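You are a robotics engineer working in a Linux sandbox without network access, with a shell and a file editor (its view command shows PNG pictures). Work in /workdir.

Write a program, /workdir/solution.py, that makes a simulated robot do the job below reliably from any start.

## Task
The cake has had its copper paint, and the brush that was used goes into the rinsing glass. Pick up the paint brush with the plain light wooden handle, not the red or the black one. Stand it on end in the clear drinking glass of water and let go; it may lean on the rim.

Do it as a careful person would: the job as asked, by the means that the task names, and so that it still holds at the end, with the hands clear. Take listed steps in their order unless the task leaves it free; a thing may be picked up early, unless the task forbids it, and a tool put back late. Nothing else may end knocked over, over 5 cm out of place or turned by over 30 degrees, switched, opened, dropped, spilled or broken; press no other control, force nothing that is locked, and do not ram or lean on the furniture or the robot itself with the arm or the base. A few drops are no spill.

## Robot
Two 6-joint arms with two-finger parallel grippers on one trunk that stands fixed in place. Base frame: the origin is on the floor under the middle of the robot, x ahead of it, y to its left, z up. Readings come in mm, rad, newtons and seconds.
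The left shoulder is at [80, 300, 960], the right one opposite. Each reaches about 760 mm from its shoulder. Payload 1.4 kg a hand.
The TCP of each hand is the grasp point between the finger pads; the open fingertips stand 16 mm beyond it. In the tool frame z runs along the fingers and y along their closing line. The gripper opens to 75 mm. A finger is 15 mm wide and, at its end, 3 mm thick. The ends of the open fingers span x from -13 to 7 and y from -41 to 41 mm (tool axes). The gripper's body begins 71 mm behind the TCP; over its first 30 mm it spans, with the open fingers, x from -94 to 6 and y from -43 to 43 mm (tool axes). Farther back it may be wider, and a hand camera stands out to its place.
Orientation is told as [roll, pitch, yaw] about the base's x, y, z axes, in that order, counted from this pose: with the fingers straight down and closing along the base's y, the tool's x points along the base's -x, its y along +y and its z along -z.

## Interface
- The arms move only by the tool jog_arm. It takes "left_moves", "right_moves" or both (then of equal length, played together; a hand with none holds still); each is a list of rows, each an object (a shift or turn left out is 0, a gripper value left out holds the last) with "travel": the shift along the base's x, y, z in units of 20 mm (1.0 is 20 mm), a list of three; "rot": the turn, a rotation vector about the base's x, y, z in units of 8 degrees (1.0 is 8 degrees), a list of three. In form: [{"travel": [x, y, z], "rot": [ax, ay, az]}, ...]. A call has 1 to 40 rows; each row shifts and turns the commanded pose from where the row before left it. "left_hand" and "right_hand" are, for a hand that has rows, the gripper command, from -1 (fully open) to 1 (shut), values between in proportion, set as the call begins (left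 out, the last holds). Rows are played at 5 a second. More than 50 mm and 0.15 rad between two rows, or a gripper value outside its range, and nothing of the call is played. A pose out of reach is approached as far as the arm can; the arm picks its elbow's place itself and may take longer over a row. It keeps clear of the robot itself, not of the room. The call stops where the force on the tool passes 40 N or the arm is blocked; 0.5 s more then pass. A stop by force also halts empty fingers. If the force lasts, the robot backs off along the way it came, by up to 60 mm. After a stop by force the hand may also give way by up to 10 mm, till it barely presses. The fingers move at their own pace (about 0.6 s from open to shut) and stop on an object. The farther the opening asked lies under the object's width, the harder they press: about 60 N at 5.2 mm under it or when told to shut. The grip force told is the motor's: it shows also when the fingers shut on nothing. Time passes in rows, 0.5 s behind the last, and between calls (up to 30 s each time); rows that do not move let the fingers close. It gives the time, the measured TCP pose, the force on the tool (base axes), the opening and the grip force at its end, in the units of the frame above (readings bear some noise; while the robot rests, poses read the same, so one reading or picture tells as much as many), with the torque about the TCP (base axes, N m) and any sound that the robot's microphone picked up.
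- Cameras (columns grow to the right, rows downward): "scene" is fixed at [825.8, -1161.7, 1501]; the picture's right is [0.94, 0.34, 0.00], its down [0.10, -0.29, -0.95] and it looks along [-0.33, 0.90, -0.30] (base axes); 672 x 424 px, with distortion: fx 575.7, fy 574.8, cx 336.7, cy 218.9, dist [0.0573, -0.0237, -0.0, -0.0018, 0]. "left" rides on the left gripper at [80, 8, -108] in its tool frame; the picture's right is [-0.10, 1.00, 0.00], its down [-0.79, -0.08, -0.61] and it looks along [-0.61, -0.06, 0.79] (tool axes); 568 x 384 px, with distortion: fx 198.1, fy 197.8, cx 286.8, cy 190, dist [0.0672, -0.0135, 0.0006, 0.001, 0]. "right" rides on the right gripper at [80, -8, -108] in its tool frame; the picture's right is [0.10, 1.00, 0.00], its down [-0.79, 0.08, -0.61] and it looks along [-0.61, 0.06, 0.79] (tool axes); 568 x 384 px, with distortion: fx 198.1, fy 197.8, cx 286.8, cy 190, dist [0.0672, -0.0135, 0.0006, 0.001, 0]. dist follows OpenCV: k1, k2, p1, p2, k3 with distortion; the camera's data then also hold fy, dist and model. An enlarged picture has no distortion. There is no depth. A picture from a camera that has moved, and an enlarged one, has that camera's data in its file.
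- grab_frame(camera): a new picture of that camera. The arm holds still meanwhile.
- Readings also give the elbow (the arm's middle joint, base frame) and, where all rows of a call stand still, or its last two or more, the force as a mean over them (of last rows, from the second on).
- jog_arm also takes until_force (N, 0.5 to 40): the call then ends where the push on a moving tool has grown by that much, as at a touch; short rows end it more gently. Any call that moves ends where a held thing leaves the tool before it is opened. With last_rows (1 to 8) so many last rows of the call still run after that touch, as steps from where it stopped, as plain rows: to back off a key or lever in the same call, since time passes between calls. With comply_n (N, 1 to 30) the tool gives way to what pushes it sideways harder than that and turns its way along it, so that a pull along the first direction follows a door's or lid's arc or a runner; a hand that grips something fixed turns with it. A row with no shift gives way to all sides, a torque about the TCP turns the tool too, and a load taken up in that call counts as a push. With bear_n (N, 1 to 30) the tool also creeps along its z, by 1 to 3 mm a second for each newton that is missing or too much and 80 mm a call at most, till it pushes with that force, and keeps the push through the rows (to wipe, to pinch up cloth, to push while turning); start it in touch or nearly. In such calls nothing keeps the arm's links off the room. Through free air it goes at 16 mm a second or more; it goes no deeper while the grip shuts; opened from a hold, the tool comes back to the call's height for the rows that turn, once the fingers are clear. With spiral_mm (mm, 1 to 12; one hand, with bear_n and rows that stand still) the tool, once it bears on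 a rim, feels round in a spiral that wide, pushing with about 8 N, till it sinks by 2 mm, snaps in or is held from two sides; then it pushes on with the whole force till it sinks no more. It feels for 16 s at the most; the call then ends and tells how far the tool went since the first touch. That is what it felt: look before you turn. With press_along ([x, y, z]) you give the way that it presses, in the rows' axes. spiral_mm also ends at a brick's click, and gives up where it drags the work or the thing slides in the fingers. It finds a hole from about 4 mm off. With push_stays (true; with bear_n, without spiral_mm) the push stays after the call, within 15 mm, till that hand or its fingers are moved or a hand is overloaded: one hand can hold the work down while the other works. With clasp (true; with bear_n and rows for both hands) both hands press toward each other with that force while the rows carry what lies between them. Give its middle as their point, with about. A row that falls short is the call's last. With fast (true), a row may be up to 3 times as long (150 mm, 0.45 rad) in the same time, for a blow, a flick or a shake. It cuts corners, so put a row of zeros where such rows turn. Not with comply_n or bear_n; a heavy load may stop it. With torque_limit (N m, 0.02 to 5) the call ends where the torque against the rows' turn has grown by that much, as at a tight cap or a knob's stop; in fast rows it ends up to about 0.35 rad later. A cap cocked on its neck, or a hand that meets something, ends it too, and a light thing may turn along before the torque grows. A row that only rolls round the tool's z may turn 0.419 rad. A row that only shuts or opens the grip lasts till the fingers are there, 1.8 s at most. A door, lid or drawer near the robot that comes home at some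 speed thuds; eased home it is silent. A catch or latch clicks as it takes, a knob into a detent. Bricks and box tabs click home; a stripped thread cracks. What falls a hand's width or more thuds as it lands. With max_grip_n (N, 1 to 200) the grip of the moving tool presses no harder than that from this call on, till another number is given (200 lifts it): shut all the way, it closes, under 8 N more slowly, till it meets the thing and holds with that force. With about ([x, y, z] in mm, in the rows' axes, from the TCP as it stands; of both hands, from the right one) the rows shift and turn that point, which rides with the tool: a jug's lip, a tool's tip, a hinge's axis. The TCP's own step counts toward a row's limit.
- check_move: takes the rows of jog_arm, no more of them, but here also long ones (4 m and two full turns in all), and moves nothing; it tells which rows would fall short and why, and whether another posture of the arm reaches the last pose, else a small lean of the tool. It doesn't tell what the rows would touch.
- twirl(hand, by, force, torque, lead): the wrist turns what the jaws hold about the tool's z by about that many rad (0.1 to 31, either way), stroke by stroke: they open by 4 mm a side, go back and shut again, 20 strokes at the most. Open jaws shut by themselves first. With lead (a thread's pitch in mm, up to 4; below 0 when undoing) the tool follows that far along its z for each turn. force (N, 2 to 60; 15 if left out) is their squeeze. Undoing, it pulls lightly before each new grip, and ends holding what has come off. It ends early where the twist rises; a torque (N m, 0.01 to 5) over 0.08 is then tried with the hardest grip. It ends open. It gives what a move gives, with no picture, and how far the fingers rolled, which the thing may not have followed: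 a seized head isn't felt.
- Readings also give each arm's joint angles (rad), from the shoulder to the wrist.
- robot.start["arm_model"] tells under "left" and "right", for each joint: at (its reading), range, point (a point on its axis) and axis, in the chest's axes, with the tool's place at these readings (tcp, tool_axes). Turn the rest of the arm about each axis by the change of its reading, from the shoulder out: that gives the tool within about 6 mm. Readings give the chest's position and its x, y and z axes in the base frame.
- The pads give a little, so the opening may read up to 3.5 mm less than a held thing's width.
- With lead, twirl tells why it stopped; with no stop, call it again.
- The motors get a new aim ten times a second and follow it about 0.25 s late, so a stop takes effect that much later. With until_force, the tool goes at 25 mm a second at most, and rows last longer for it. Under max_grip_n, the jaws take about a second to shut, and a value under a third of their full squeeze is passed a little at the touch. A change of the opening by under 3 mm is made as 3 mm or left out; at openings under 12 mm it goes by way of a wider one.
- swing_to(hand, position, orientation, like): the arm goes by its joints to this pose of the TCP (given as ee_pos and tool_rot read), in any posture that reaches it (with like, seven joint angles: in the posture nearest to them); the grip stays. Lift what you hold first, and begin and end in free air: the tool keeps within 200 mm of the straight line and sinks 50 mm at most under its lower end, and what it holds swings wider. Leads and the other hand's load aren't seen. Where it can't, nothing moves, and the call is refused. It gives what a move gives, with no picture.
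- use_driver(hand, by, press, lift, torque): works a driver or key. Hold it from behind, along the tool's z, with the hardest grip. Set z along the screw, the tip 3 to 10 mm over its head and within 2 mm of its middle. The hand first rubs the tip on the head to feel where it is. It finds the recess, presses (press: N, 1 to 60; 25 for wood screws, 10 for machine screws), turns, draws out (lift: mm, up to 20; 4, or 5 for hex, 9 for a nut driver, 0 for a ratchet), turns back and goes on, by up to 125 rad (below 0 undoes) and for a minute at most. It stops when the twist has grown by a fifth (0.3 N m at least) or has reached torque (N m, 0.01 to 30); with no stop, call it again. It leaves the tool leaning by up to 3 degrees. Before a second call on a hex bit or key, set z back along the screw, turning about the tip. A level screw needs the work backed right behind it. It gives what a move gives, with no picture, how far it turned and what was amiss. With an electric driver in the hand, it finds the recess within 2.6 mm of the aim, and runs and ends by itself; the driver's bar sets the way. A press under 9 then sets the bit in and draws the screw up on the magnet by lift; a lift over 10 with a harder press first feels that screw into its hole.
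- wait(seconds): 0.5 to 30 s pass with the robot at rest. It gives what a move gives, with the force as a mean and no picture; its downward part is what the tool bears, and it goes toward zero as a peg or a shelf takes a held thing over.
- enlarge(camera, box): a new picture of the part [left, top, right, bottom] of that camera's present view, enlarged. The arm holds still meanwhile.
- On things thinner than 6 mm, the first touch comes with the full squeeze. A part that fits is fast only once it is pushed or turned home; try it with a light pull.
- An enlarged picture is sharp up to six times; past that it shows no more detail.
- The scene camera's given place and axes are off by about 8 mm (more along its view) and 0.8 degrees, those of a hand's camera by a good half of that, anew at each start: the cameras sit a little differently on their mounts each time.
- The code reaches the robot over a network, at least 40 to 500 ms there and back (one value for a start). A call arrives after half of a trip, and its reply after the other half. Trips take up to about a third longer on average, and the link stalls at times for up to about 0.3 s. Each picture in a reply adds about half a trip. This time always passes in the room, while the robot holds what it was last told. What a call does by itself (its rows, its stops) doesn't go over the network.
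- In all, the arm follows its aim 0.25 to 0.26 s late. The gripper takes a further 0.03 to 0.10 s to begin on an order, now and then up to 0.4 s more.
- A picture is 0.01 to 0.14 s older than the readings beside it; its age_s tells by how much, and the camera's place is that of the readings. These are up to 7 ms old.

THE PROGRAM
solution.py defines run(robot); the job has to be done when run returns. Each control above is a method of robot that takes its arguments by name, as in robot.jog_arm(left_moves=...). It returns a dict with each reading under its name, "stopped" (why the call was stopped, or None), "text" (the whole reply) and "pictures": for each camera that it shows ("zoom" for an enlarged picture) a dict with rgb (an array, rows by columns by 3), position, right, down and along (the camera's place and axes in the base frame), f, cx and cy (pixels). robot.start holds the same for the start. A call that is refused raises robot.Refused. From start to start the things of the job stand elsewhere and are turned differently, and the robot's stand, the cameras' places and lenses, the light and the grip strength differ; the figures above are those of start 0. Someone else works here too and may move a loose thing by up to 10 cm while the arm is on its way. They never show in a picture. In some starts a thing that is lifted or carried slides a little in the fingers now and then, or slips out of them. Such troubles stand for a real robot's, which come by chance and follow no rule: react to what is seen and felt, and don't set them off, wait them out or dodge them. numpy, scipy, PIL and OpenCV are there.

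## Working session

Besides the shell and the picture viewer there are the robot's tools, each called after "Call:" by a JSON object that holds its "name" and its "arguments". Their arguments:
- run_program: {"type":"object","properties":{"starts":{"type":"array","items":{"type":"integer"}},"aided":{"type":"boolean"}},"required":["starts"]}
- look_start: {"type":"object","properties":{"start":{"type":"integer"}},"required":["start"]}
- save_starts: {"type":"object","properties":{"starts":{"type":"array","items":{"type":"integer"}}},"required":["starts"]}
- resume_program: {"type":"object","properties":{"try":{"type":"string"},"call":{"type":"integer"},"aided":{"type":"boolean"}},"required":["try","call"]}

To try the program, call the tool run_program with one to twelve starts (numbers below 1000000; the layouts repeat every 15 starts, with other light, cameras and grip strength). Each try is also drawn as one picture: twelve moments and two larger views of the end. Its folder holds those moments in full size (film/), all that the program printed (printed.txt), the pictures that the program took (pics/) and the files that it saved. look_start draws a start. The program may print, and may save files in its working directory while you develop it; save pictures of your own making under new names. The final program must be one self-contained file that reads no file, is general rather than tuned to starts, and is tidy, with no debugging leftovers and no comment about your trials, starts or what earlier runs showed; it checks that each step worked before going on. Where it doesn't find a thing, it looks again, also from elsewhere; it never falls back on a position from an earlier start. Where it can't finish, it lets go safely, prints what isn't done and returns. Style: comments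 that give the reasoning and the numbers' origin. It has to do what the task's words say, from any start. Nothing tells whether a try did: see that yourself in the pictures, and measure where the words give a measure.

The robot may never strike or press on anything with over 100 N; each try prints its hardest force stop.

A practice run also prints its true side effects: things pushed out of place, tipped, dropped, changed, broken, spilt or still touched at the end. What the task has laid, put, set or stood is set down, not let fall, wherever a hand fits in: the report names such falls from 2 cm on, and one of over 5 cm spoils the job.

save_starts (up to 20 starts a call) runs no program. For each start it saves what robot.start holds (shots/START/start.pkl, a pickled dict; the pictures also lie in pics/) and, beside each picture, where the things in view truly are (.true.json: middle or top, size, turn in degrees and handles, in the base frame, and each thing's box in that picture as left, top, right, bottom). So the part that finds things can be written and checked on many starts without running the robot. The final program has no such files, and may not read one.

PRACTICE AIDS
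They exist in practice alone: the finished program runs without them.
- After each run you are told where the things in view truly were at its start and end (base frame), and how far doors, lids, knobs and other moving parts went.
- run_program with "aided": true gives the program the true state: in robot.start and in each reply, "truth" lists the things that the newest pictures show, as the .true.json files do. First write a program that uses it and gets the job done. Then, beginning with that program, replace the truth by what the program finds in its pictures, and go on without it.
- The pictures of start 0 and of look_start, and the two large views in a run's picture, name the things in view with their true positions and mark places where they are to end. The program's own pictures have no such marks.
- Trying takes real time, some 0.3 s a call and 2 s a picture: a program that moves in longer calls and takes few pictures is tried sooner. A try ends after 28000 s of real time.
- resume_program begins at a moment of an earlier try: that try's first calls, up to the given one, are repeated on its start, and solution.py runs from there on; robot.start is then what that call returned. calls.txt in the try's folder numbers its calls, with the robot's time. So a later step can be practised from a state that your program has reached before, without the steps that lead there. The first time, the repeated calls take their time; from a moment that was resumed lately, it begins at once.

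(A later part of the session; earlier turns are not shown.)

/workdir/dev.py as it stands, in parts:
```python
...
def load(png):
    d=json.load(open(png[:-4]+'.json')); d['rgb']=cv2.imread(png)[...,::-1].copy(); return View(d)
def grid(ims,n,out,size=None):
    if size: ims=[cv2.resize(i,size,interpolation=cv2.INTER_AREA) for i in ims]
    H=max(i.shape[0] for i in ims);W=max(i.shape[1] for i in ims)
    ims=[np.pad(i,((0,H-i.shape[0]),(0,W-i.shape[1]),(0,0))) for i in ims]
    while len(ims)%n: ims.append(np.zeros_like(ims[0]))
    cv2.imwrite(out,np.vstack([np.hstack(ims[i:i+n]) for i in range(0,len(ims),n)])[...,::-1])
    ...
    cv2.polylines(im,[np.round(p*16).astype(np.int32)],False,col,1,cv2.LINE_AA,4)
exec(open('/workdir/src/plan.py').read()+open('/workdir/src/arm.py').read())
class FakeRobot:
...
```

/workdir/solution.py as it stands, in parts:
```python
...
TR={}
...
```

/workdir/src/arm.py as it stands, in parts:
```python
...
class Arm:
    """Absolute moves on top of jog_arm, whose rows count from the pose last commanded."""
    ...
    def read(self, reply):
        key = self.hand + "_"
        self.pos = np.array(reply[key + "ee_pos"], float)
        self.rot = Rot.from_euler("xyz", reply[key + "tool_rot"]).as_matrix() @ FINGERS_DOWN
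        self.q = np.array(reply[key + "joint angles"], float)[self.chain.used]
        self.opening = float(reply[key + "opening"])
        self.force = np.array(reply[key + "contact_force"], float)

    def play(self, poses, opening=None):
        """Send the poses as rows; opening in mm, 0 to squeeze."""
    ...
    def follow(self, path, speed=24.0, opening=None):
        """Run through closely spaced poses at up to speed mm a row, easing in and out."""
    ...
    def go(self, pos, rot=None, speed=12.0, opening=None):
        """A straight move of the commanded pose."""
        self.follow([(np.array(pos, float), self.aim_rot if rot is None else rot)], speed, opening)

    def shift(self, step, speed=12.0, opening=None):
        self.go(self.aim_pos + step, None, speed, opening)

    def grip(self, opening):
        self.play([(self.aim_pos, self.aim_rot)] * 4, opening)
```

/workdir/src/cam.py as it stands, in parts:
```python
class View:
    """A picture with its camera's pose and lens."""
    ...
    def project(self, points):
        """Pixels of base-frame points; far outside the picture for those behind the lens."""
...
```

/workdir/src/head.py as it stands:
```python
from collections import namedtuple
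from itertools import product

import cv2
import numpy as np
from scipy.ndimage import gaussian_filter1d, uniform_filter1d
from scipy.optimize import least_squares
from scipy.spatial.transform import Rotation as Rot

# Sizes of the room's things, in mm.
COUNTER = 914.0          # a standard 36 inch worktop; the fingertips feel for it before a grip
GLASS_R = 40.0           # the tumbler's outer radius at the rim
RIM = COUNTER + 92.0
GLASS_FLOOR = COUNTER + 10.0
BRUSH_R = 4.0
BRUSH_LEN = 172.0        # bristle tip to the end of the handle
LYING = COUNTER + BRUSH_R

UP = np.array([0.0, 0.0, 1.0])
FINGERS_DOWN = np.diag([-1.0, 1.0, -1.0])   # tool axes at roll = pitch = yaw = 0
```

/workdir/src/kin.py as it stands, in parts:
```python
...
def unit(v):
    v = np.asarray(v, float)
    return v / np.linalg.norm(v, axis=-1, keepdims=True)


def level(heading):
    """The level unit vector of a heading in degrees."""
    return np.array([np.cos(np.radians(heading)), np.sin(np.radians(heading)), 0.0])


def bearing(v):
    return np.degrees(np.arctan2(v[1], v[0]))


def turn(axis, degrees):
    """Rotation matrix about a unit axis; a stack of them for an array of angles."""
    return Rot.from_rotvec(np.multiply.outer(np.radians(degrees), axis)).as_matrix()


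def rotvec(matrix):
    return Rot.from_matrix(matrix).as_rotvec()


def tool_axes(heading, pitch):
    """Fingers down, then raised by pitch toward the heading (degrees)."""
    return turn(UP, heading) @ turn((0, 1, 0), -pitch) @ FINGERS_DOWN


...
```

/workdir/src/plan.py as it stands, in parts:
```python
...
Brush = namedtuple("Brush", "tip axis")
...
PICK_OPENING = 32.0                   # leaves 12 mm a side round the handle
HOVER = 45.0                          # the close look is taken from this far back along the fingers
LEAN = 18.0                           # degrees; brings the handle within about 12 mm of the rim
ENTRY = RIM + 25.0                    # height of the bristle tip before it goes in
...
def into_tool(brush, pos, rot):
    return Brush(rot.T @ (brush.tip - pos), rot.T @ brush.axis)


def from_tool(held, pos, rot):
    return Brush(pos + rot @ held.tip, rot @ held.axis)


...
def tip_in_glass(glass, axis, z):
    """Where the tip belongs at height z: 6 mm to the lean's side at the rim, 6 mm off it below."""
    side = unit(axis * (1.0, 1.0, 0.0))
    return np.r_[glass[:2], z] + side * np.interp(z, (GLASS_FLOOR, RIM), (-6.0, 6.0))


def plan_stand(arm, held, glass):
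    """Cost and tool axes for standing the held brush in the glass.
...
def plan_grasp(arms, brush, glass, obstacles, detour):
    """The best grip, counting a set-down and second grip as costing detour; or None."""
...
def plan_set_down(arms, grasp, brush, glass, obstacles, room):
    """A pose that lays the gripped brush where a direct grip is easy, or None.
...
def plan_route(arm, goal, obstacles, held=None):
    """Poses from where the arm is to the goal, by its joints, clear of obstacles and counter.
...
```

```bash
cd /workdir; cat > src/job.py <<'E'


# ---------------------------------------------------------------- the job

class Retry(Exception):
    """A step didn't work; the job starts over with a new look at the counter."""


class Job:
    def __init__(self, robot):
        self.robot = robot
        self.arms = [Arm(robot, "left"), Arm(robot, "right")]
        self.eyes = Eyes(robot)
        self.glass = None

    @property
    def obstacles(self):
        return [(0.0, 0.0, 0.0, 0.0)] if self.glass is None else [(*self.glass[:2], GLASS_R, RIM)]

    def travel(self, arm, pos, rot, held=None, opening=None):
        route = plan_route(arm, (pos, rot), self.obstacles, held)
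        arm.follow(route, 18.0 if held else 26.0, opening)

    def park(self, arm, heading=45.0, pitch=38.0):
        """Raise the hand at its own side, its camera on the counter; heading counts inward."""
        if arm.pos[2] < COUNTER + 40.0:
            arm.go(np.r_[arm.pos[:2], COUNTER + 60.0], speed=20.0)
        self.travel(arm, np.array([330.0, arm.side * 280.0, 1160.0]),
                    tool_axes(-arm.side * heading, pitch))

    def gaze(self, arm):
        """Turn a parked hand so that its camera has the glass, and the air above it, in view."""
        pos = np.array([330.0, arm.side * 280.0, 1160.0])
        eye = np.array([225.0, arm.side * 340.0, 1170.0])
        sight = np.r_[self.glass[:2], RIM] - eye
        # The camera looks 38 degrees up from the fingers, which hide all above its axis.
        dip = np.degrees(np.arctan2(-sight[2], np.hypot(*sight[:2])))
        self.travel(arm, pos, tool_axes(bearing(sight), 90.0 - dip + 27.0 - 38.0))

    def feel_down(self, arm, deepest):
        """Lower the fingertips till they bear on the counter.

        Joint friction swamps the force reading, but the arm is a soft spring: in touch, the
        command goes on down and the tool stays.
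        """
        heights = [arm.pos[2]]
        while arm.pos[2] > deepest:
            arm.play([(arm.aim_pos - step * UP, arm.aim_rot) for step in (2.0, 4.0)])
            heights.append(arm.pos[2])
            if len(heights) > 2 and heights[-3] - heights[-1] < 2.5 or arm.force[2] > 18.0:
                return

    def pick(self, grasp, brush):
        """Take the brush; returns it in the tool's frame."""
        arm = grasp.arm
        held = into_tool(brush, grasp.pos, grasp.rot)
        pos, rot = grasp.pos, grasp.rot
        self.travel(arm, pos - HOVER * rot[:, 2], rot, opening=PICK_OPENING)
        for height in (18.0, 12.0):
            seen = self.eyes.brush_below(arm, brush)
            if seen is None:
                raise Retry("the brush isn't under the hand")
            spin = turn(UP, (bearing(seen.axis) - bearing(brush.axis) + 180.0) % 360.0 - 180.0)
            pos, rot, brush = seen.tip + spin @ (pos - brush.tip), spin @ rot, seen
            trail = (arm.aim_pos - arm.pos) * (1.0, 1.0, 0.0) if height < 18.0 else 0.0
            arm.go(pos + height * UP + trail, rot)
        self.feel_down(arm, pos[2] - 12.0)
        arm.grip(16.0)
        arm.shift(-2.0 * UP)
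        arm.grip(0.0)
        DBG2('closed', self, arm, held)
        arm.go(pos + 15.0 * UP, speed=8.0)
        arm.go(pos - HOVER * rot[:, 2])
        DBG2('lifted', self, arm, held)
        self.check_grip(arm)
        return held

    def check_grip(self, arm):
        if not 2.5 < arm.opening < 12.0:
            raise Retry("the brush isn't in the fingers")

    def set_down(self, arm, held, pos, rot):
        self.travel(arm, pos - HOVER * rot[:, 2], rot, held)
        self.check_grip(arm)
        arm.go(pos + 12.0 * UP)
        self.feel_down(arm, pos[2] - 10.0)
        arm.grip(PICK_OPENING)
        arm.go(pos + 15.0 * UP)
        arm.go(pos - HOVER * rot[:, 2])

    def stand(self, arm, held):
        watcher = self.arms[arm is self.arms[0]]
        self.gaze(watcher)
        _, rot = plan_stand(arm, held, self.glass)
        back = -level(bearing(self.glass - arm.chain.base))

        def aim(z):
            return tip_in_glass(self.glass, rot @ held.axis, z) - rot @ held.tip

        def look(tag):
            self.check_grip(arm)
            DBG2(tag, self, arm, held)
            self.glass, brush = self.eyes.brush_over_glass(watcher, self.glass, from_tool(held, arm.pos, arm.rot), tag)
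            return into_tool(brush, arm.pos, arm.rot)

        self.travel(arm, aim(ENTRY + 10.0) + 90.0 * back, rot, held)
        held = look('standoff')
        _, rot = plan_stand(arm, held, self.glass)
        arm.go(aim(ENTRY) + arm.aim_pos - arm.pos, rot)
        held = look('entry')
        arm.shift(aim(ENTRY) - arm.pos)
        arm.shift(aim(RIM - 25.0) - arm.pos)
        held = look('half')
        arm.shift(aim(GLASS_FLOOR + 2.0) - arm.pos, speed=8.0)
        DBG2('bottom', self, arm, held)
        arm.grip(PICK_OPENING)
        DBG2('released', self, arm, held)
        arm.shift(-50.0 * rot[:, 2] + 10.0 * UP)
        self.park(arm)
        DBG2('end', self, arm, held)
        self.eyes.brush_over_glass(watcher, self.glass, from_tool(held, arm.pos, arm.rot), 'end')

    def run(self):
        detours = 0
        for _ in range(6):
            try:
                for arm in self.arms:
                    self.park(arm)
                self.glass, brush, room = self.eyes.survey()
                grasp = plan_grasp(self.arms, brush, self.glass, self.obstacles, 4.0 + 4.0 * detours)
                print('grasp', grasp.arm.hand, grasp.cost, grasp.direct, grasp.station, into_tool(brush, grasp.pos, grasp.rot).axis*100, grasp.rot[2, 1])
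                if grasp.direct:
                    self.stand(grasp.arm, self.pick(grasp, brush))
                    return
                pose = plan_set_down(self.arms, grasp, brush, self.glass, self.obstacles, room)
                self.set_down(grasp.arm, self.pick(grasp, brush), *pose)
                detours += 1
            except (Retry, Stopped) as trouble:
                print(trouble)
                for arm in self.arms:
                    arm.grip(PICK_OPENING)
E
cat > src/dev_truth.py <<'E'

import pickle
np.set_printoptions(precision=1,suppress=True,linewidth=200)
LOG=[]; TR={}
def DBG(r,arm):
    print('      ',arm.hand[0],r['t'],arm.pos,'err',arm.pos-arm.aim_pos,np.degrees(rotvec(arm.rot@arm.aim_rot.T)),'F',arm.force,arm.opening,r['stopped'] or '')
def truth(r):
    for x in r.get('truth') or []: TR[x['name']]=x
def tbrush():
    c=np.array(TR['wooden paint brush']['centre']); u=unit(np.array(TR['wooden paint brush bristles']['pivot'])-c); return Brush(c+97*u,-u)
def tglass(): return np.array(TR['rinsing glass']['centre'])
def grab(robot,cam,tag,extra=None):
    r=robot.grab_frame(camera=cam); truth(r); LOG.append((tag,cam,r['pictures'][cam],r.get('truth'),extra)); return View(r['pictures'][cam])
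def zoom(robot,cam,v,P,tag,pad=45,extra=None):
    P=np.array(P,float); pts=(P[:,None]+pad*np.r_[np.eye(3),-np.eye(3)][None]).reshape(-1,3)
    px=v.project(pts); lo=np.maximum(px.min(0),0); hi=np.minimum(px.max(0),[v.width,v.height])
    if (hi-lo).min()<10: return
    r=robot.enlarge(camera=cam,box=[int(lo[0]),int(lo[1]),int(hi[0]),int(hi[1])]); truth(r); LOG.append((tag+'_z',cam,r['pictures']['zoom'],r.get('truth'),extra))
def DBG2(tag,job,arm,held):
    grab(job.robot,arm.hand,'own_'+tag,dict(pos=arm.pos,rot=arm.rot,held=tuple(held)))
    b=tbrush(); h=into_tool(b,arm.pos,arm.rot)
    print(tag,'tip',b.tip,'axis',b.axis*100,'glass',tglass(),'tip err in tool',h.tip-held.tip,'axis err',np.degrees(h.axis-held.axis),'open',arm.opening,'bend',TR['wooden paint brush bristles']['now'])
class Eyes:
    def __init__(s,robot): s.robot=robot; truth(robot.start)
    def survey(s):
        for cam in ('left','right','scene'):
            v=grab(s.robot,cam,'survey'); b=tbrush(); g=tglass()
            zoom(s.robot,cam,v,[b.tip,b.tip+172*b.axis],'survey_b',35); zoom(s.robot,cam,v,[g+[0,0,46],g-[0,0,46]],'survey_g',65)
        b=tbrush(); b=Brush(np.r_[b.tip[:2],LYING],unit(b.axis*(1,1,0)))
        edge=TR['top tool cabinet drawer']['centre'][0]-247
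        return tglass(),b,lambda P:P[:,0].min()-edge
    def brush_below(s,arm,brush):
        grab(s.robot,arm.hand,'below',dict(pos=arm.pos,rot=arm.rot)); b=tbrush(); b=Brush(np.r_[b.tip[:2],LYING],unit(b.axis*(1,1,0)))
        return b if np.linalg.norm(b.tip-brush.tip)<25 else None
    def brush_over_glass(s,watcher,glass,brush,tag):
        for cam in (watcher.hand,'scene'):
            v=grab(s.robot,cam,tag,dict(brush=tuple(brush))); b=tbrush(); g=tglass()
            zoom(s.robot,cam,v,[g,b.tip,b.tip+172*b.axis],tag,60,dict(brush=tuple(brush)))
        return tglass(),tbrush()
def run(robot):
    try: Job(robot).run()
    finally: pickle.dump(LOG,open('log.pkl','wb'))
E
cd src; cat head.py kin.py cam.py plan.py arm.py job.py dev_truth.py > ../solution.py
```

```text
(no output)
```

Call:
{"name": "run_program", "arguments": {"starts": [2], "aided": true}}

```text
start 2: the program ran to its end; ended at 49 s after 57 calls; force stops 0; side effects: none; picture: runs/005_start2/film.png
truly, at the start (base frame, mm): wooden paint brush middle [396.0, -237.0, 918.0], turned 105.0 degrees; rinsing glass middle [560.0, -170.0, 960.0], turned -90.0 degrees; top tool cabinet drawer middle [552.0, 335.0, 779.0], slid to 0.0 (shut 0.0, open 475.0); wooden paint brush bristles middle [373.0, -155.0, 918.0], turned to 0.3 degrees (shut 0.0, open 55.0); wide black brush middle [614.0, 69.0, 919.0], turned -86.0 degrees; pink icing comb middle [630.0, -400.0, 915.0], turned -90.0 degrees; fine red brush middle [656.0, 78.0, 917.0], turned -93.0 degrees
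truly, at the end (base frame, mm): wooden paint brush middle [588.0, -162.0, 1002.0], turned -163.0 degrees; rinsing glass middle [560.0, -170.0, 960.0], turned -90.0 degrees; pink icing comb middle [630.0, -400.0, 915.0], turned -90.0 degrees; small paint bowl middle [678.0, -240.0, 937.0], turned -90.0 degrees; wide black brush middle [614.0, 69.0, 919.0], turned -86.0 degrees; top tool cabinet drawer middle [552.0, 335.0, 779.0], slid to 0.0 (shut 0.0, open 475.0); fine red brush middle [656.0, 78.0, 917.0], turned -93.0 degrees
truly, parts that move: top tool cabinet drawer slides from 0 (shut) to 475 (open) mm: 0 at the start, 0 to 0 on the way, 0 at the end; wooden paint brush bristles turns from 0 (shut) to 55 (open) degrees: 0.3 at the start, 0.1 to 0.4 on the way, 0.1 at the end; wide black brush bristles turns from 0 (shut) to 55 (open) degrees: 0.4 at the start, 0.4 to 0.4 on the way, 0.4 at the end; turntable platter turns from 0 (shut) to 360 (open) degrees: 0 at the start, 0 to 0 on the way, 0 at the end; left base cupboard door turns from 0 (shut) to 108 (open) degrees: 0 at the start, 0 to 0 on the way, 0 at the end
 2.  -0.7] F [ 4.7 -2.   6.2] 15.5 
       r 21.6 [ 402.6 -274.8  929.6] err [ 5.6 -8.1  2.9] [-0.4  2.2 -0.6] F [ 2.2 -1.3  4.6] 5.6 
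closed tip [ 372.  -143.5  918. ] axis [ 22.7 -97.4  -0. ] glass [ 560. -170.  960.] tip err in tool [0.7 4.7 1.1] axis err [ 0.  -1.8 -0.1] open 5.6 bend 0.4
       r 23.3 [ 412.8 -277.8  940.6] err [ 6.9 -5.1 -3.1] [-0.4  1.8 -0.8] F [-3.9  0.4 -1.5] 5.6 
       r 24.8 [ 411.1 -276.2  967.5] err [ 6.2 -7.3 -6. ] [-0.5  2.4 -0.6] F [-4.   0.2 -3.2] 5.6 
lifted tip [ 381.  -144.5  954.7] axis [ 22.7 -97.4   1.3] glass [ 560. -170.  960.] tip err in tool [1.1 5.5 2.2] axis err [-0.  -1.9 -0.9] open 5.6 bend 0.4
       l 26.9 [ 338.2  282.6 1154.8] err [ 8.2  2.6 -5.2] [-0.   1.1  2. ] F [1.8 1.7 3.1] 75.0 
       r 32.9 [ 517.7 -192.3 1162.5] err [ 8.7 -9.  -9.3] [ 0.4  1.  -2.7] F [ 1.7 -0.2  1.1] 5.6 
standoff tip [ 476.8 -193.6 1038.5] axis [33.2  2.7 94.3] glass [ 560. -170.  960.] tip err in tool [-4.4  5.8 -8.3] axis err [ 0.1 -1.8  0.4] open 5.6 bend 0.2
       r 36.0 [ 598.7 -161.4 1160.3] err [ 4.9 -9.8 -5. ] [ 0.6  0.1 -2.3] F [-4.4 -2.  -4.2] 5.6 
entry tip [ 561.1 -166.2 1034.9] axis [30.8  5.4 95. ] glass [ 560. -170.  960.] tip err in tool [ 0.5  0.5 -0.2] axis err [ 0.  -0.2  0.2] open 5.6 bend 0.1
       r 37.5 [ 602.7 -160.8 1155.2] err [ 4.7 -9.5 -6.3] [ 0.4  0.5 -2.3] F [ 0.5 -0.8 -0.1] 5.6 
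       r 39.5 [ 604.  -159.8 1103.7] err [ 9.2 -7.4 -9. ] [ 0.4  0.6 -2.3] F [4.4 1.7 1.9] 5.6 
half tip [ 565.  -164.2  978.2] axis [32.   5.3 94.6] glass [ 560. -170.  960.] tip err in tool [0.4 0.8 0. ] axis err [ 0.  -0.2  0.1] open 5.6 bend 0.1
       r 42.2 [ 591.8 -164.7 1052.5] err [ 9.2 -7.6 -8.3] [ 0.4  0.6 -2.4] F [4.4 1.8 1.3] 5.6 
bottom tip [ 536.3 -163.   934. ] axis [48.2 -0.  87.6] glass [ 560. -170.  960.] tip err in tool [ -3.7   9.4 -16.2] axis err [ 2.1 -4.9  9.2] open 5.6 bend 0.1
       r 43.9 [ 591.6 -164.7 1052.5] err [ 9.  -7.6 -8.3] [ 0.4  0.6 -2.4] F [ 2.9  1.7 -0.5] 31.6 
released tip [ 492.8 -167.9  984.2] axis [98.1  6.1 18.4] glass [ 560. -170.  960.] tip err in tool [-42.8  13.  -69.6] axis err [34.3 -6.9 46.1] open 31.6 bend 0.1
       r 45.9 [ 546.8 -176.  1078.4] err [11.3 -6.4 -3.3] [ 0.6 -0.5 -2.3] F [5.  0.9 1.5] 31.6 
       r 49.1 [ 338.8 -288.3 1152.7] err [ 8.8 -8.3 -7.3] [-1.  -0.6 -2.4] F [ 0.1  2.5 -1.7] 31.6 
end tip [ 492.8 -167.9  984.2] axis [98.1  6.1 18.4] glass [ 560. -170.  960.] tip err in tool [-181.8  -19.5  262.3] axis err [ 16.3 -33.4  13.2] open 31.6 bend 0.1
```

```bash
cd /workdir; head -42 runs/005_start2/printed.txt | cut -c1-150; cat > t3.py <<'E'
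from dev import *
import sys
L=pickle.load(open(f'runs/{sys.argv[1]}/log.pkl','rb'))
tags=sys.argv[2].split(',')
grid([e[2]['rgb'] for e in L if e[0] in tags],3,'pics/a.png',(500,338))
E
python3 t3.py 005_start2 own_closed,half_z,own_half,own_bottom,own_released,end_z,own_entry
```

```text
       l 2.8 [ 339.1  282.2 1151.9] err [ 9.1  2.2 -8.1] [0.7 0.7 2.1] F [-0.9 -1.1 -2.8] 75.0 
       r 5.8 [ 339.3 -289.2 1152.1] err [ 9.3 -9.2 -7.9] [-1.1 -0.1 -2.3] F [ 0.6  0.3 -2.6] 75.0 
grasp right 0.11699249747386647 True 138 [-99.6  -0.    8.7] 2.6709247582458745e-18
       r 11.4 [ 413.2 -277.4  973.7] err [ 8.3 -8.5  0.2] [-0.2  1.4 -0.6] F [ 3.4 -0.5  3.1] 31.6 
       r 13.1 [ 414.8 -278.7  947.6] err [ 8.9 -6.   0.9] [-0.3  1.3 -0.8] F [ 2.1 -0.1  2.7] 31.6 
       r 14.5 [ 405.3 -274.3  934.8] err [ 8.3 -7.6 -5.9] [-0.2  2.6 -0.7] F [ 3.7 -0.9  1. ] 31.6 
       r 15.5 [ 404.3 -274.5  931.2] err [ 7.3 -7.8 -5.5] [-0.3  2.6 -0.7] F [ 3.8 -0.4 -0.1] 31.6 
       r 16.4 [ 405.1 -274.3  929.9] err [ 8.1 -7.6 -2.8] [-0.2  2.4 -0.7] F [3.8 0.1 3.1] 31.5 
       r 17.4 [ 405.1 -274.4  929.6] err [ 8.1 -7.7  0.9] [-0.2  2.3 -0.7] F [ 5.9 -0.5  6.2] 31.5 
       r 18.9 [ 403.1 -274.8  929.7] err [ 6.1 -8.1  1. ] [-0.4  2.1 -0.7] F [2.8 0.3 5. ] 15.5 
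       r 20.1 [ 403.  -274.8  929.6] err [ 6.  -8.1  2.9] [-0.5  2.  -0.7] F [ 4.7 -2.   6.2] 15.5 
       r 21.6 [ 402.6 -274.8  929.6] err [ 5.6 -8.1  2.9] [-0.4  2.2 -0.6] F [ 2.2 -1.3  4.6] 5.6 
closed tip [ 372.  -143.5  918. ] axis [ 22.7 -97.4  -0. ] glass [ 560. -170.  960.] tip err in tool [0.7 4.7 1.1] axis err [ 0.  -1.8 -0.1] open 5.6 
       r 23.3 [ 412.8 -277.8  940.6] err [ 6.9 -5.1 -3.1] [-0.4  1.8 -0.8] F [-3.9  0.4 -1.5] 5.6 
       r 24.8 [ 411.1 -276.2  967.5] err [ 6.2 -7.3 -6. ] [-0.5  2.4 -0.6] F [-4.   0.2 -3.2] 5.6 
lifted tip [ 381.  -144.5  954.7] axis [ 22.7 -97.4   1.3] glass [ 560. -170.  960.] tip err in tool [1.1 5.5 2.2] axis err [-0.  -1.9 -0.9] open 5.6 
       l 26.9 [ 338.2  282.6 1154.8] err [ 8.2  2.6 -5.2] [-0.   1.1  2. ] F [1.8 1.7 3.1] 75.0 
       r 32.9 [ 517.7 -192.3 1162.5] err [ 8.7 -9.  -9.3] [ 0.4  1.  -2.7] F [ 1.7 -0.2  1.1] 5.6 
standoff tip [ 476.8 -193.6 1038.5] axis [33.2  2.7 94.3] glass [ 560. -170.  960.] tip err in tool [-4.4  5.8 -8.3] axis err [ 0.1 -1.8  0.4] open 5.
       r 36.0 [ 598.7 -161.4 1160.3] err [ 4.9 -9.8 -5. ] [ 0.6  0.1 -2.3] F [-4.4 -2.  -4.2] 5.6 
entry tip [ 561.1 -166.2 1034.9] axis [30.8  5.4 95. ] glass [ 560. -170.  960.] tip err in tool [ 0.5  0.5 -0.2] axis err [ 0.  -0.2  0.2] open 5.6 b
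       r 37.5 [ 602.7 -160.8 1155.2] err [ 4.7 -9.5 -6.3] [ 0.4  0.5 -2.3] F [ 0.5 -0.8 -0.1] 5.6 
       r 39.5 [ 604.  -159.8 1103.7] err [ 9.2 -7.4 -9. ] [ 0.4  0.6 -2.3] F [4.4 1.7 1.9] 5.6 
half tip [ 565.  -164.2  978.2] axis [32.   5.3 94.6] glass [ 560. -170.  960.] tip err in tool [0.4 0.8 0. ] axis err [ 0.  -0.2  0.1] open 5.6 bend 
       r 42.2 [ 591.8 -164.7 1052.5] err [ 9.2 -7.6 -8.3] [ 0.4  0.6 -2.4] F [4.4 1.8 1.3] 5.6 
bottom tip [ 536.3 -163.   934. ] axis [48.2 -0.  87.6] glass [ 560. -170.  960.] tip err in tool [ -3.7   9.4 -16.2] axis err [ 2.1 -4.9  9.2] open 5
       r 43.9 [ 591.6 -164.7 1052.5] err [ 9.  -7.6 -8.3] [ 0.4  0.6 -2.4] F [ 2.9  1.7 -0.5] 31.6 
released tip [ 492.8 -167.9  984.2] axis [98.1  6.1 18.4] glass [ 560. -170.  960.] tip err in tool [-42.8  13.  -69.6] axis err [34.3 -6.9 46.1] open
       r 45.9 [ 546.8 -176.  1078.4] err [11.3 -6.4 -3.3] [ 0.6 -0.5 -2.3] F [5.  0.9 1.5] 31.6 
       r 49.1 [ 338.8 -288.3 1152.7] err [ 8.8 -8.3 -7.3] [-1.  -0.6 -2.4] F [ 0.1  2.5 -1.7] 31.6 
end tip [ 492.8 -167.9  984.2] axis [98.1  6.1 18.4] glass [ 560. -170.  960.] tip err in tool [-181.8  -19.5  262.3] axis err [ 16.3 -33.4  13.2] ope
```

View /workdir/pics/a.png

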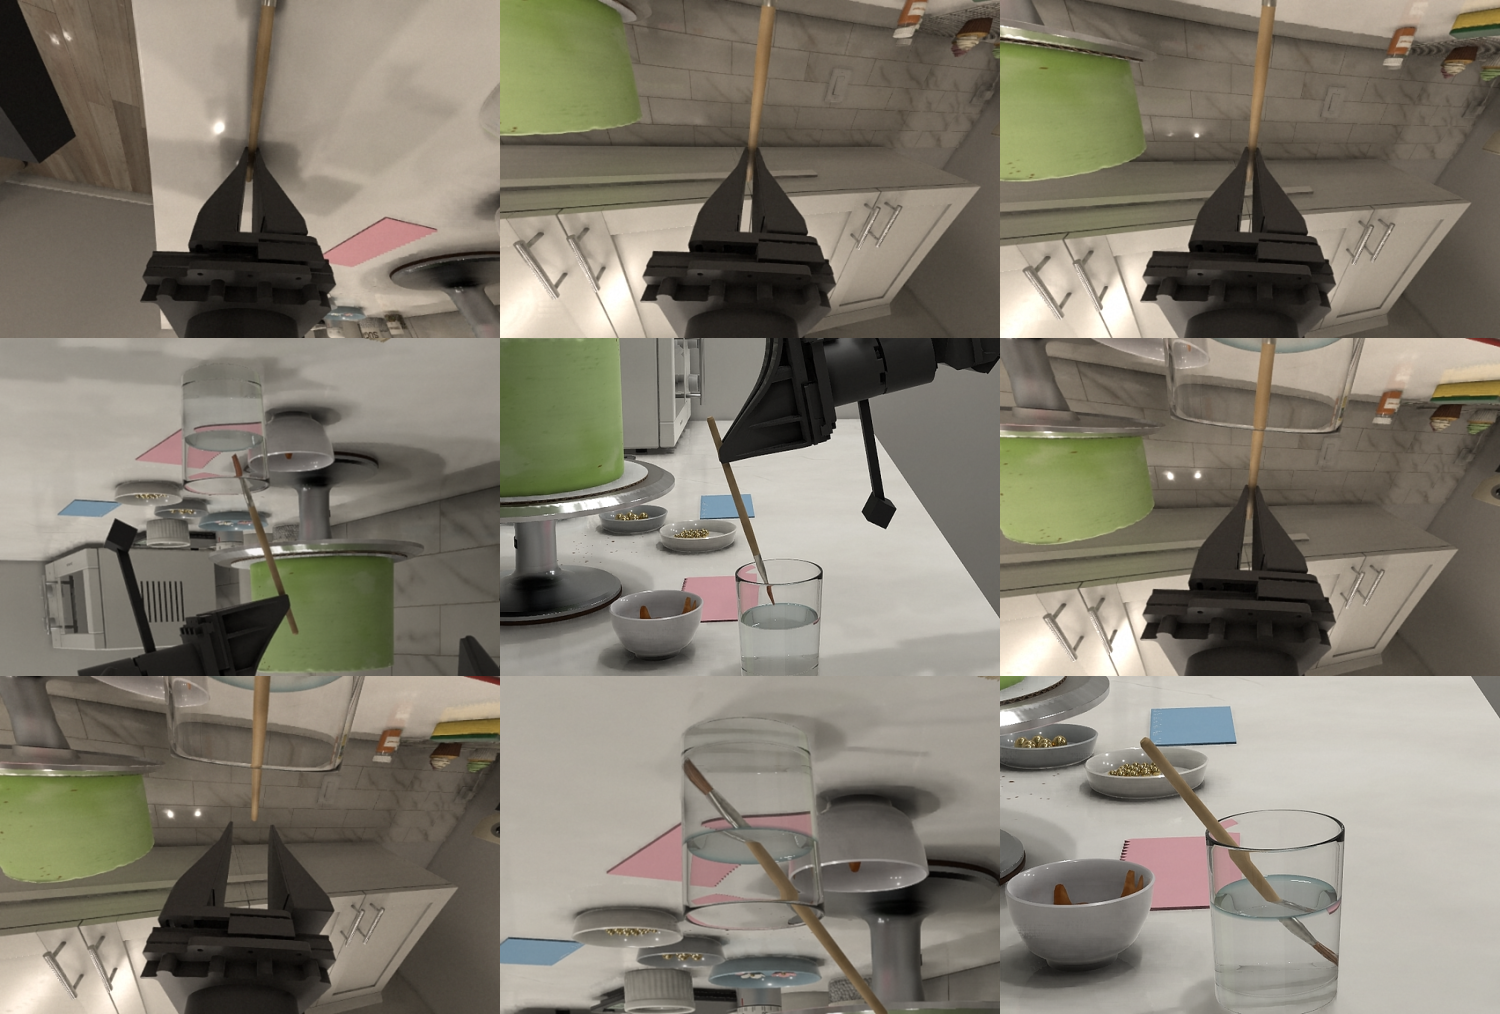

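```bash
cd /workdir; python3 - <<'E'
s=open('src/dev_truth.py').read()
a=s.index('def tbrush'); b=s.index('def tglass')
s=s[:a]+'''def brush_of(T):
    b=T['wooden paint brush']; c=np.array(b['centre']); br=T.get('wooden paint brush bristles')
    if br: u=unit(np.array(br['pivot'])-c)
    else:
        h=b['foot_top_z'][1]-b['foot_top_z'][0]; e=np.radians(np.arange(0,88,.2)); e=e[np.argmin(np.abs(150*np.sin(e)+6.5*np.cos(e)-h))] if h>11 else 0
        u=level(b['yaw'])*np.cos(e)-UP*np.sin(e)
    return Brush(c+97*u,-u)
def tbrush(): return brush_of(TR)
'''+s[b:]
s=s.replace('''    for x in r.get('truth') or []: TR[x['name']]=x''','''    if any(x['name']=='wooden paint brush' for x in r.get('truth') or []): TR.pop('wooden paint brush bristles',None)
    for x in r.get('truth') or []: TR[x['name']]=x''')
s=s.replace(""",'bend',TR['wooden paint brush bristles']['now'])""",")")
s=s.replace("def DBG(r,arm):\n    print(","OUT=open('moves.txt','w')\ndef DBG(r,arm):\n    print(").replace("r['stopped'] or '')","r['stopped'] or '',file=OUT,flush=True)")
s=s.replace("    print(tag,'tip'","    print(tag,file=OUT)\n    if tag in ('closed','lifted','standoff','bottom','end'): print(tag,'tip'")
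open('src/dev_truth.py','w').write(s)
E
cd src; cat head.py kin.py cam.py plan.py arm.py job.py dev_truth.py > ../solution.py
```

```text
(no output)
```

Call:
{"name": "run_program", "arguments": {"starts": [1,3,6,10], "aided": true}}

```text
start 1: the program ran to its end; ended at 84 s after 73 calls; force stops 0; side effects: none; picture: runs/006_start1/film.png
truly, at the start (base frame, mm): wooden paint brush middle [508.0, -132.0, 918.0], turned 114.0 degrees; rinsing glass middle [610.0, -134.0, 960.0], turned -90.0 degrees; wooden paint brush bristles middle [473.0, -54.0, 918.0], turned to 0.3 degrees (shut 0.0, open 55.0); top tool cabinet drawer middle [602.0, 335.0, 779.0], slid to 0.0 (shut 0.0, open 475.0); pink icing comb middle [680.0, -400.0, 915.0], turned -90.0 degrees; second tool cabinet drawer middle [602.0, 335.0, 635.0], slid to 0.0 (shut 0.0, open 475.0); left base cupboard door middle [404.0, -192.0, 510.0], turned to 0.0 degrees (shut 0.0, open 108.0); wide black brush middle [664.0, 105.0, 919.0], turned -86.0 degrees; small paint bowl middle [728.0, -204.0, 937.0], turned -90.0 degrees; fine red brush middle [706.0, 114.0, 917.0], turned -93.0 degrees
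truly, at the end (base frame, mm): wooden paint brush middle [636.0, -150.0, 1005.0], turned 153.0 degrees; rinsing glass middle [610.0, -134.0, 960.0], turned -90.0 degrees; pink icing comb middle [680.0, -400.0, 915.0], turned -90.0 degrees; wide black brush middle [664.0, 105.0, 919.0], turned -86.0 degrees
truly, parts that move: wooden paint brush bristles turns from 0 (shut) to 55 (open) degrees: 0.3 at the start, 0 to 0.4 on the way, 0.1 at the end; top tool cabinet drawer slides from 0 (shut) to 475 (open) mm: 0 at the start, 0 to 0 on the way, 0 at the end; second tool cabinet drawer slides from 0 (shut) to 475 (open) mm: 0 at the start, 0 to 0 on the way, 0 at the end; left base cupboard door turns from 0 (shut) to 108 (open) degrees: 0 at the start, 0 to 0 on the way, 0 at the end; wide black brush bristles turns from 0 (shut) to 55 (open) degrees: 0.4 at the start, 0.4 to 0.4 on the way, 0.4 at the end; fine red brush bristles turns from 0 (shut) to 55 (open) degrees: 0.3 at the start, 0.3 to 0.3 on the way, 0.3 at the end; turntable platter turns from 0 (shut) to 360 (open) degrees: 0 at the start, 0 to 0 on the way, 0 at the end
grasp right 2.6055177432116405 True 138 [-98.5   0.   17.4] 0.17364817766693033
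the brush isn't under the hand
grasp right 2.406324604970717 True 127 [-96.6  -0.   25.9] 0.17364817766693036
closed tip [446.1  44.5 918. ] axis [ 36.  -93.3  -0. ] glass [ 610. -134.  960.] tip err in tool [2.4 5.3 7.8] axis err [-0.3 -2.7 -1.3] open 5.8
lifted tip [442.1  48.5 944. ] axis [ 36.  -93.3  -0. ] glass [ 610. -134.  960.] tip err in tool [-0.1  6.5  9.2] axis err [-0.2 -2.9 -1.2] open 5.8
standoff tip [ 579.7 -135.5 1008.2] axis [ 1.3 -6.7 99.8] glass [ 610. -134.  960.] tip err in tool [16.9  5.2 49.7] axis err [ -1.7  -2.3 -19.1] open 5.6
bottom tip [ 603.4 -133.4  926.8] axis [ 24.3 -12.9  96.1] glass [ 610. -134.  960.] tip err in tool [ 0.8 -2.5  1.5] axis err [ 0.1  1.  -0.9] open 5.8
end tip [ 585.9 -124.5  925.9] axis [ 51.6 -26.3  81.5] glass [ 610. -134.  960.] tip err in tool [-230.4  -53.9  319.8] axis err [ 19.8 -29.9 -24.6] open 31.7

start 3: the program ran to its end; ended at 64 s after 58 calls; force stops 0; side effects: none; picture: runs/006_start3/film.png
truly, at the start (base frame, mm): wooden paint brush middle [428.0, -11.0, 918.0], turned -124.0 degrees; rinsing glass middle [610.0, -110.0, 960.0], turned -90.0 degrees; wooden paint brush bristles middle [380.0, -82.0, 918.0], turned to 0.3 degrees (shut 0.0, open 55.0); top tool cabinet drawer middle [602.0, 335.0, 779.0], slid to 0.0 (shut 0.0, open 475.0); second tool cabinet drawer middle [602.0, 335.0, 635.0], slid to 0.0 (shut 0.0, open 475.0); pink icing comb middle [680.0, -400.0, 915.0], turned -90.0 degrees; left base cupboard door middle [404.0, -192.0, 510.0], turned to 0.0 degrees (shut 0.0, open 108.0); wide black brush middle [664.0, 129.0, 919.0], turned -86.0 degrees; fine red brush middle [706.0, 138.0, 917.0], turned -93.0 degrees; small paint bowl middle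 [728.0, -180.0, 937.0], turned -90.0 degrees; wide black brush bristles middle [670.0, 39.0, 920.0], turned to 0.4 degrees (shut 0.0, open 55.0)
truly, at the end (base frame, mm): wooden paint brush middle [638.0, -102.0, 1002.0], turned -160.0 degrees; rinsing glass middle [610.0, -110.0, 960.0], turned -90.0 degrees; wide black brush middle [664.0, 129.0, 919.0], turned -86.0 degrees; pink icing comb middle [680.0, -400.0, 915.0], turned -90.0 degrees
truly, parts that move: wooden paint brush bristles turns from 0 (shut) to 55 (open) degrees: 0.3 at the start, 0 to 0.4 on the way, 0 at the end; top tool cabinet drawer slides from 0 (shut) to 475 (open) mm: 0 at the start, 0 to 0 on the way, 0 at the end; second tool cabinet drawer slides from 0 (shut) to 475 (open) mm: 0 at the start, 0 to 0 on the way, 0 at the end; left base cupboard door turns from 0 (shut) to 108 (open) degrees: 0 at the start, 0 to 0 on the way, 0 at the end; wide black brush bristles turns from 0 (shut) to 55 (open) degrees: 0.4 at the start, 0.4 to 0.4 on the way, 0.4 at the end; fine red brush bristles turns from 0 (shut) to 55 (open) degrees: 0.3 at the start, 0.3 to 0.3 on the way, 0.3 at the end; turntable platter turns from 0 (shut) to 360 (open) degrees: 0 at the start, 0 to 0 on the way, 0 at the end
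grasp right 0.8695564746155127 True 138 [-94.   -0.   34.2] -1.9954811457152093e-18
closed tip [372.7 -90.7 918. ] axis [57.  82.2 -0. ] glass [ 610. -110.  960.] tip err in tool [ 4.9 -1.3  2.2] axis err [0.2 1.  0.6] open 5.6
lifted tip [ 366.2 -103.2  943.9] axis [57.6 81.7 -4. ] glass [ 610. -110.  960.] tip err in tool [3.7 1.4 2.9] axis err [0.4 0.7 1.2] open 5.6
standoff tip [ 529.8 -138.  1030.1] axis [32.1 13.4 93.7] glass [ 610. -110.  960.] tip err in tool [-0.4 -1.7 -6.1] axis err [0.4 2.3 0.9] open 5.6
bottom tip [ 605.6 -111.7  926.9] axis [30.3  7.9 95. ] glass [ 610. -110.  960.] tip err in tool [-0.6 -1.5 -0.3] axis err [-0.   0.1 -0.1] open 5.6
end tip [ 582.4 -124.   925.7] axis [57.4 22.7 78.7] glass [ 610. -110.  960.] tip err in tool [-218.   -46.2  394.7] axis err [ -0.2 -14.8 -36.8] open 31.6

start 6: the program ran to its end; ended at 58 s after 56 calls; force stops 0; side effects: none; picture: runs/006_start6/film.png
truly, at the start (base frame, mm): wooden paint brush middle [395.0, -126.0, 918.0], turned 65.0 degrees; rinsing glass middle [560.0, -123.0, 960.0], turned -90.0 degrees; top tool cabinet drawer middle [552.0, 385.0, 779.0], slid to 0.0 (shut 0.0, open 475.0); wide black brush middle [614.0, 116.0, 919.0], turned -86.0 degrees; wooden paint brush bristles middle [432.0, -49.0, 918.0], turned to 0.3 degrees (shut 0.0, open 55.0); fine red brush middle [656.0, 125.0, 917.0], turned -93.0 degrees; pink icing comb middle [630.0, -350.0, 915.0], turned -90.0 degrees; wide black brush bristles middle [620.0, 26.0, 920.0], turned to 0.4 degrees (shut 0.0, open 55.0)
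truly, at the end (base frame, mm): wooden paint brush middle [583.0, -141.0, 1002.0], turned 141.0 degrees; rinsing glass middle [560.0, -123.0, 960.0], turned -90.0 degrees; pink icing comb middle [630.0, -350.0, 915.0], turned -90.0 degrees; wide black brush middle [614.0, 116.0, 919.0], turned -86.0 degrees; small paint bowl middle [678.0, -194.0, 937.0], turned -90.0 degrees; fine red brush middle [656.0, 125.0, 917.0], turned -93.0 degrees; top tool cabinet drawer middle [552.0, 385.0, 779.0], slid to 0.0 (shut 0.0, open 475.0); wide black brush bristles middle [620.0, 26.0, 920.0], turned to 0.4 degrees (shut 0.0, open 55.0)
truly, parts that move: top tool cabinet drawer slides from 0 (shut) to 475 (open) mm: 0 at the start, 0 to 0 on the way, 0 at the end; wooden paint brush bristles turns from 0 (shut) to 55 (open) degrees: 0.3 at the start, 0 to 0.4 on the way, 0 at the end; wide black brush bristles turns from 0 (shut) to 55 (open) degrees: 0.4 at the start, 0.4 to 0.4 on the way, 0.4 at the end; left base cupboard door turns from 0 (shut) to 108 (open) degrees: 0 at the start, 0 to 0 on the way, 0 at the end; turntable platter turns from 0 (shut) to 360 (open) degrees: 0 at the start, 0 to 0 on the way, 0 at the end; fine red brush bristles turns from 0 (shut) to 55 (open) degrees: 0.3 at the start, 0.3 to 0.3 on the way, 0.3 at the end
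grasp left 3.2411816912499245 True 138 [-94.    0.   34.2] 0.2588190451025207
closed tip [438.7 -40.  918. ] axis [-39.9 -91.7  -0. ] glass [ 560. -123.  960.] tip err in tool [ 2.2 -0.1  9. ] axis err [0.3 0.  0.8] open 5.2
lifted tip [436.7 -23.6 938.6] axis [-41.  -91.2  -2.6] glass [ 560. -123.  960.] tip err in tool [-1.  -1.  10.6] axis err [ 0.5 -0.9  1.2] open 5.2
standoff tip [ 503.1  -72.7 1028.5] axis [ 26.7 -24.   93.3] glass [ 560. -123.  960.] tip err in tool [2.3 0.1 4. ] axis err [ 0.6 -1.7  1.6] open 5.2
bottom tip [ 555.7 -120.1  926.8] axis [ 25.1 -18.5  95. ] glass [ 560. -123.  960.] tip err in tool [-0.1  1.4 -0.2] axis err [-0.2 -0.4 -0.4] open 5.3
end tip [ 536.4 -103.5  925.6] axis [ 48.  -38.7  78.7] glass [ 560. -123.  960.] tip err in tool [-316.7 -152.7  457.5] axis err [ -2.2   3.3 -35.9] open 32.3

start 10: the program ran to its end; ended at 94 s after 91 calls; force stops 0; side effects: none; picture: runs/006_start10/film.png
truly, at the start (base frame, mm): wooden paint brush middle [433.0, 154.0, 918.0], turned 5.0 degrees; rinsing glass middle [610.0, 162.0, 960.0], turned -90.0 degrees; wooden paint brush bristles middle [518.0, 162.0, 918.0], turned to 0.3 degrees (shut 0.0, open 55.0); top tool cabinet drawer middle [602.0, 385.0, 779.0], slid to 0.0 (shut 0.0, open 475.0); wide black brush bristles middle [670.0, 311.0, 920.0], turned to 0.4 degrees (shut 0.0, open 55.0); wide black brush middle [664.0, 401.0, 919.0], turned -86.0 degrees; pink icing comb middle [680.0, -350.0, 915.0], turned -90.0 degrees; second tool cabinet drawer middle [602.0, 385.0, 635.0], slid to 0.0 (shut 0.0, open 475.0); fine red brush middle [706.0, 410.0, 917.0], turned -93.0 degrees; left base cupboard door middle [404.0, -142.0, 510.0], turned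 to 0.0 degrees (shut 0.0, open 108.0)
truly, at the end (base frame, mm): wooden paint brush middle [628.0, 139.0, 1003.0], turned 132.0 degrees; rinsing glass middle [610.0, 162.0, 960.0], turned -90.0 degrees; wide black brush bristles middle [670.0, 311.0, 920.0], turned to 0.4 degrees (shut 0.0, open 55.0); wide black brush middle [664.0, 401.0, 919.0], turned -86.0 degrees; pink icing comb middle [680.0, -350.0, 915.0], turned -90.0 degrees; fine red brush bristles middle [702.0, 328.0, 917.0], turned to 0.3 degrees (shut 0.0, open 55.0)
truly, parts that move: wooden paint brush bristles turns from 0 (shut) to 55 (open) degrees: 0.3 at the start, 0.1 to 0.4 on the way, 0.1 at the end; top tool cabinet drawer slides from 0 (shut) to 475 (open) mm: 0 at the start, 0 to 0 on the way, 0 at the end; wide black brush bristles turns from 0 (shut) to 55 (open) degrees: 0.4 at the start, 0.4 to 0.4 on the way, 0.4 at the end; second tool cabinet drawer slides from 0 (shut) to 475 (open) mm: 0 at the start, 0 to 0 on the way, 0 at the end; left base cupboard door turns from 0 (shut) to 108 (open) degrees: 0 at the start, 0 to 0 on the way, 0 at the end; fine red brush bristles turns from 0 (shut) to 55 (open) degrees: 0.3 at the start, 0.3 to 0.3 on the way, 0.3 at the end; turntable platter turns from 0 (shut) to 360 (open) degrees: 0 at the start, 0 to 0 on the way, 0 at the end
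grasp left 4.17 False 90 [ 98.5  -0.  -17.4] 2.235346762953553e-18
closed tip [528.3 173.6 918. ] axis [-99.3 -11.9  -0. ] glass [610. 162. 960.] tip err in tool [0.5 1.6 2.5] axis err [-0.  -0.2 -0.2] open 6.5
lifted tip [529.3 170.7 943.7] axis [-99.3 -12.1   1.3] glass [610. 162. 960.] tip err in tool [0.3 1.  2.4] axis err [ 0.1 -0.3  0.4] open 6.5
grasp left 0.2766496265109363 True 138 [-100.    0.    0.] -0.08715574274765818
closed tip [462.3  72.1 918. ] axis [-14.7  98.9  -0. ] glass [610. 162. 960.] tip err in tool [ 1.9 -0.8  0.5] axis err [ 0.   0.3 -0.6] open 5.8
lifted tip [469.1  72.  952.7] axis [-14.5  98.9   1.3] glass [610. 162. 960.] tip err in tool [ 1.3 -0.7  1.8] axis err [ 0.   0.2 -1.3] open 5.8
standoff tip [ 539.1  180.9 1018.6] axis [26.7 -4.  96.3] glass [610. 162. 960.] tip err in tool [1.5 1.  7.5] axis err [ 0.2 -0.3 -4.6] open 5.8
bottom tip [603.5 165.1 925.8] axis [ 17.  -21.7  96.1] glass [610. 162. 960.] tip err in tool [ 0.8  0.1 -0.2] axis err [-0.   0.   0.1] open 5.8
end tip [589.1 182.2 925.3] axis [ 40.1 -44.5  80.1] glass [610. 162. 960.] tip err in tool [-196.6   98.3  309.1] axis err [ 1.9 -4.2 -9.3] open 31.7
```

```bash
cd /workdir; python3 - <<'E'
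s=open('src/plan.py').read()
s=s.replace("LEAN = 18.0 ","LEAN = 24.0 ").replace("(-6.0, 6.0))","(-12.0, 6.0))")
open('src/plan.py','w').write(s)
s=open('src/job.py').read()
s=s.replace("aim(ENTRY + 10.0) + 90.0 * back","aim(ENTRY + 30.0) + 100.0 * back")
open('src/job.py','w').write(s)
s=open('src/dev_truth.py').read()
s=s.replace("LOG=[]; TR={}","LOG=[]; TR={}\nimport builtins\nNOTES=open('notes.txt','w')\ndef print(*a,file=None,flush=True): builtins.print(*a,file=file or NOTES,flush=True)")
open('src/dev_truth.py','w').write(s)
E
cd src; cat head.py kin.py cam.py plan.py arm.py job.py dev_truth.py > ../solution.py
```

```text
(no output)
```

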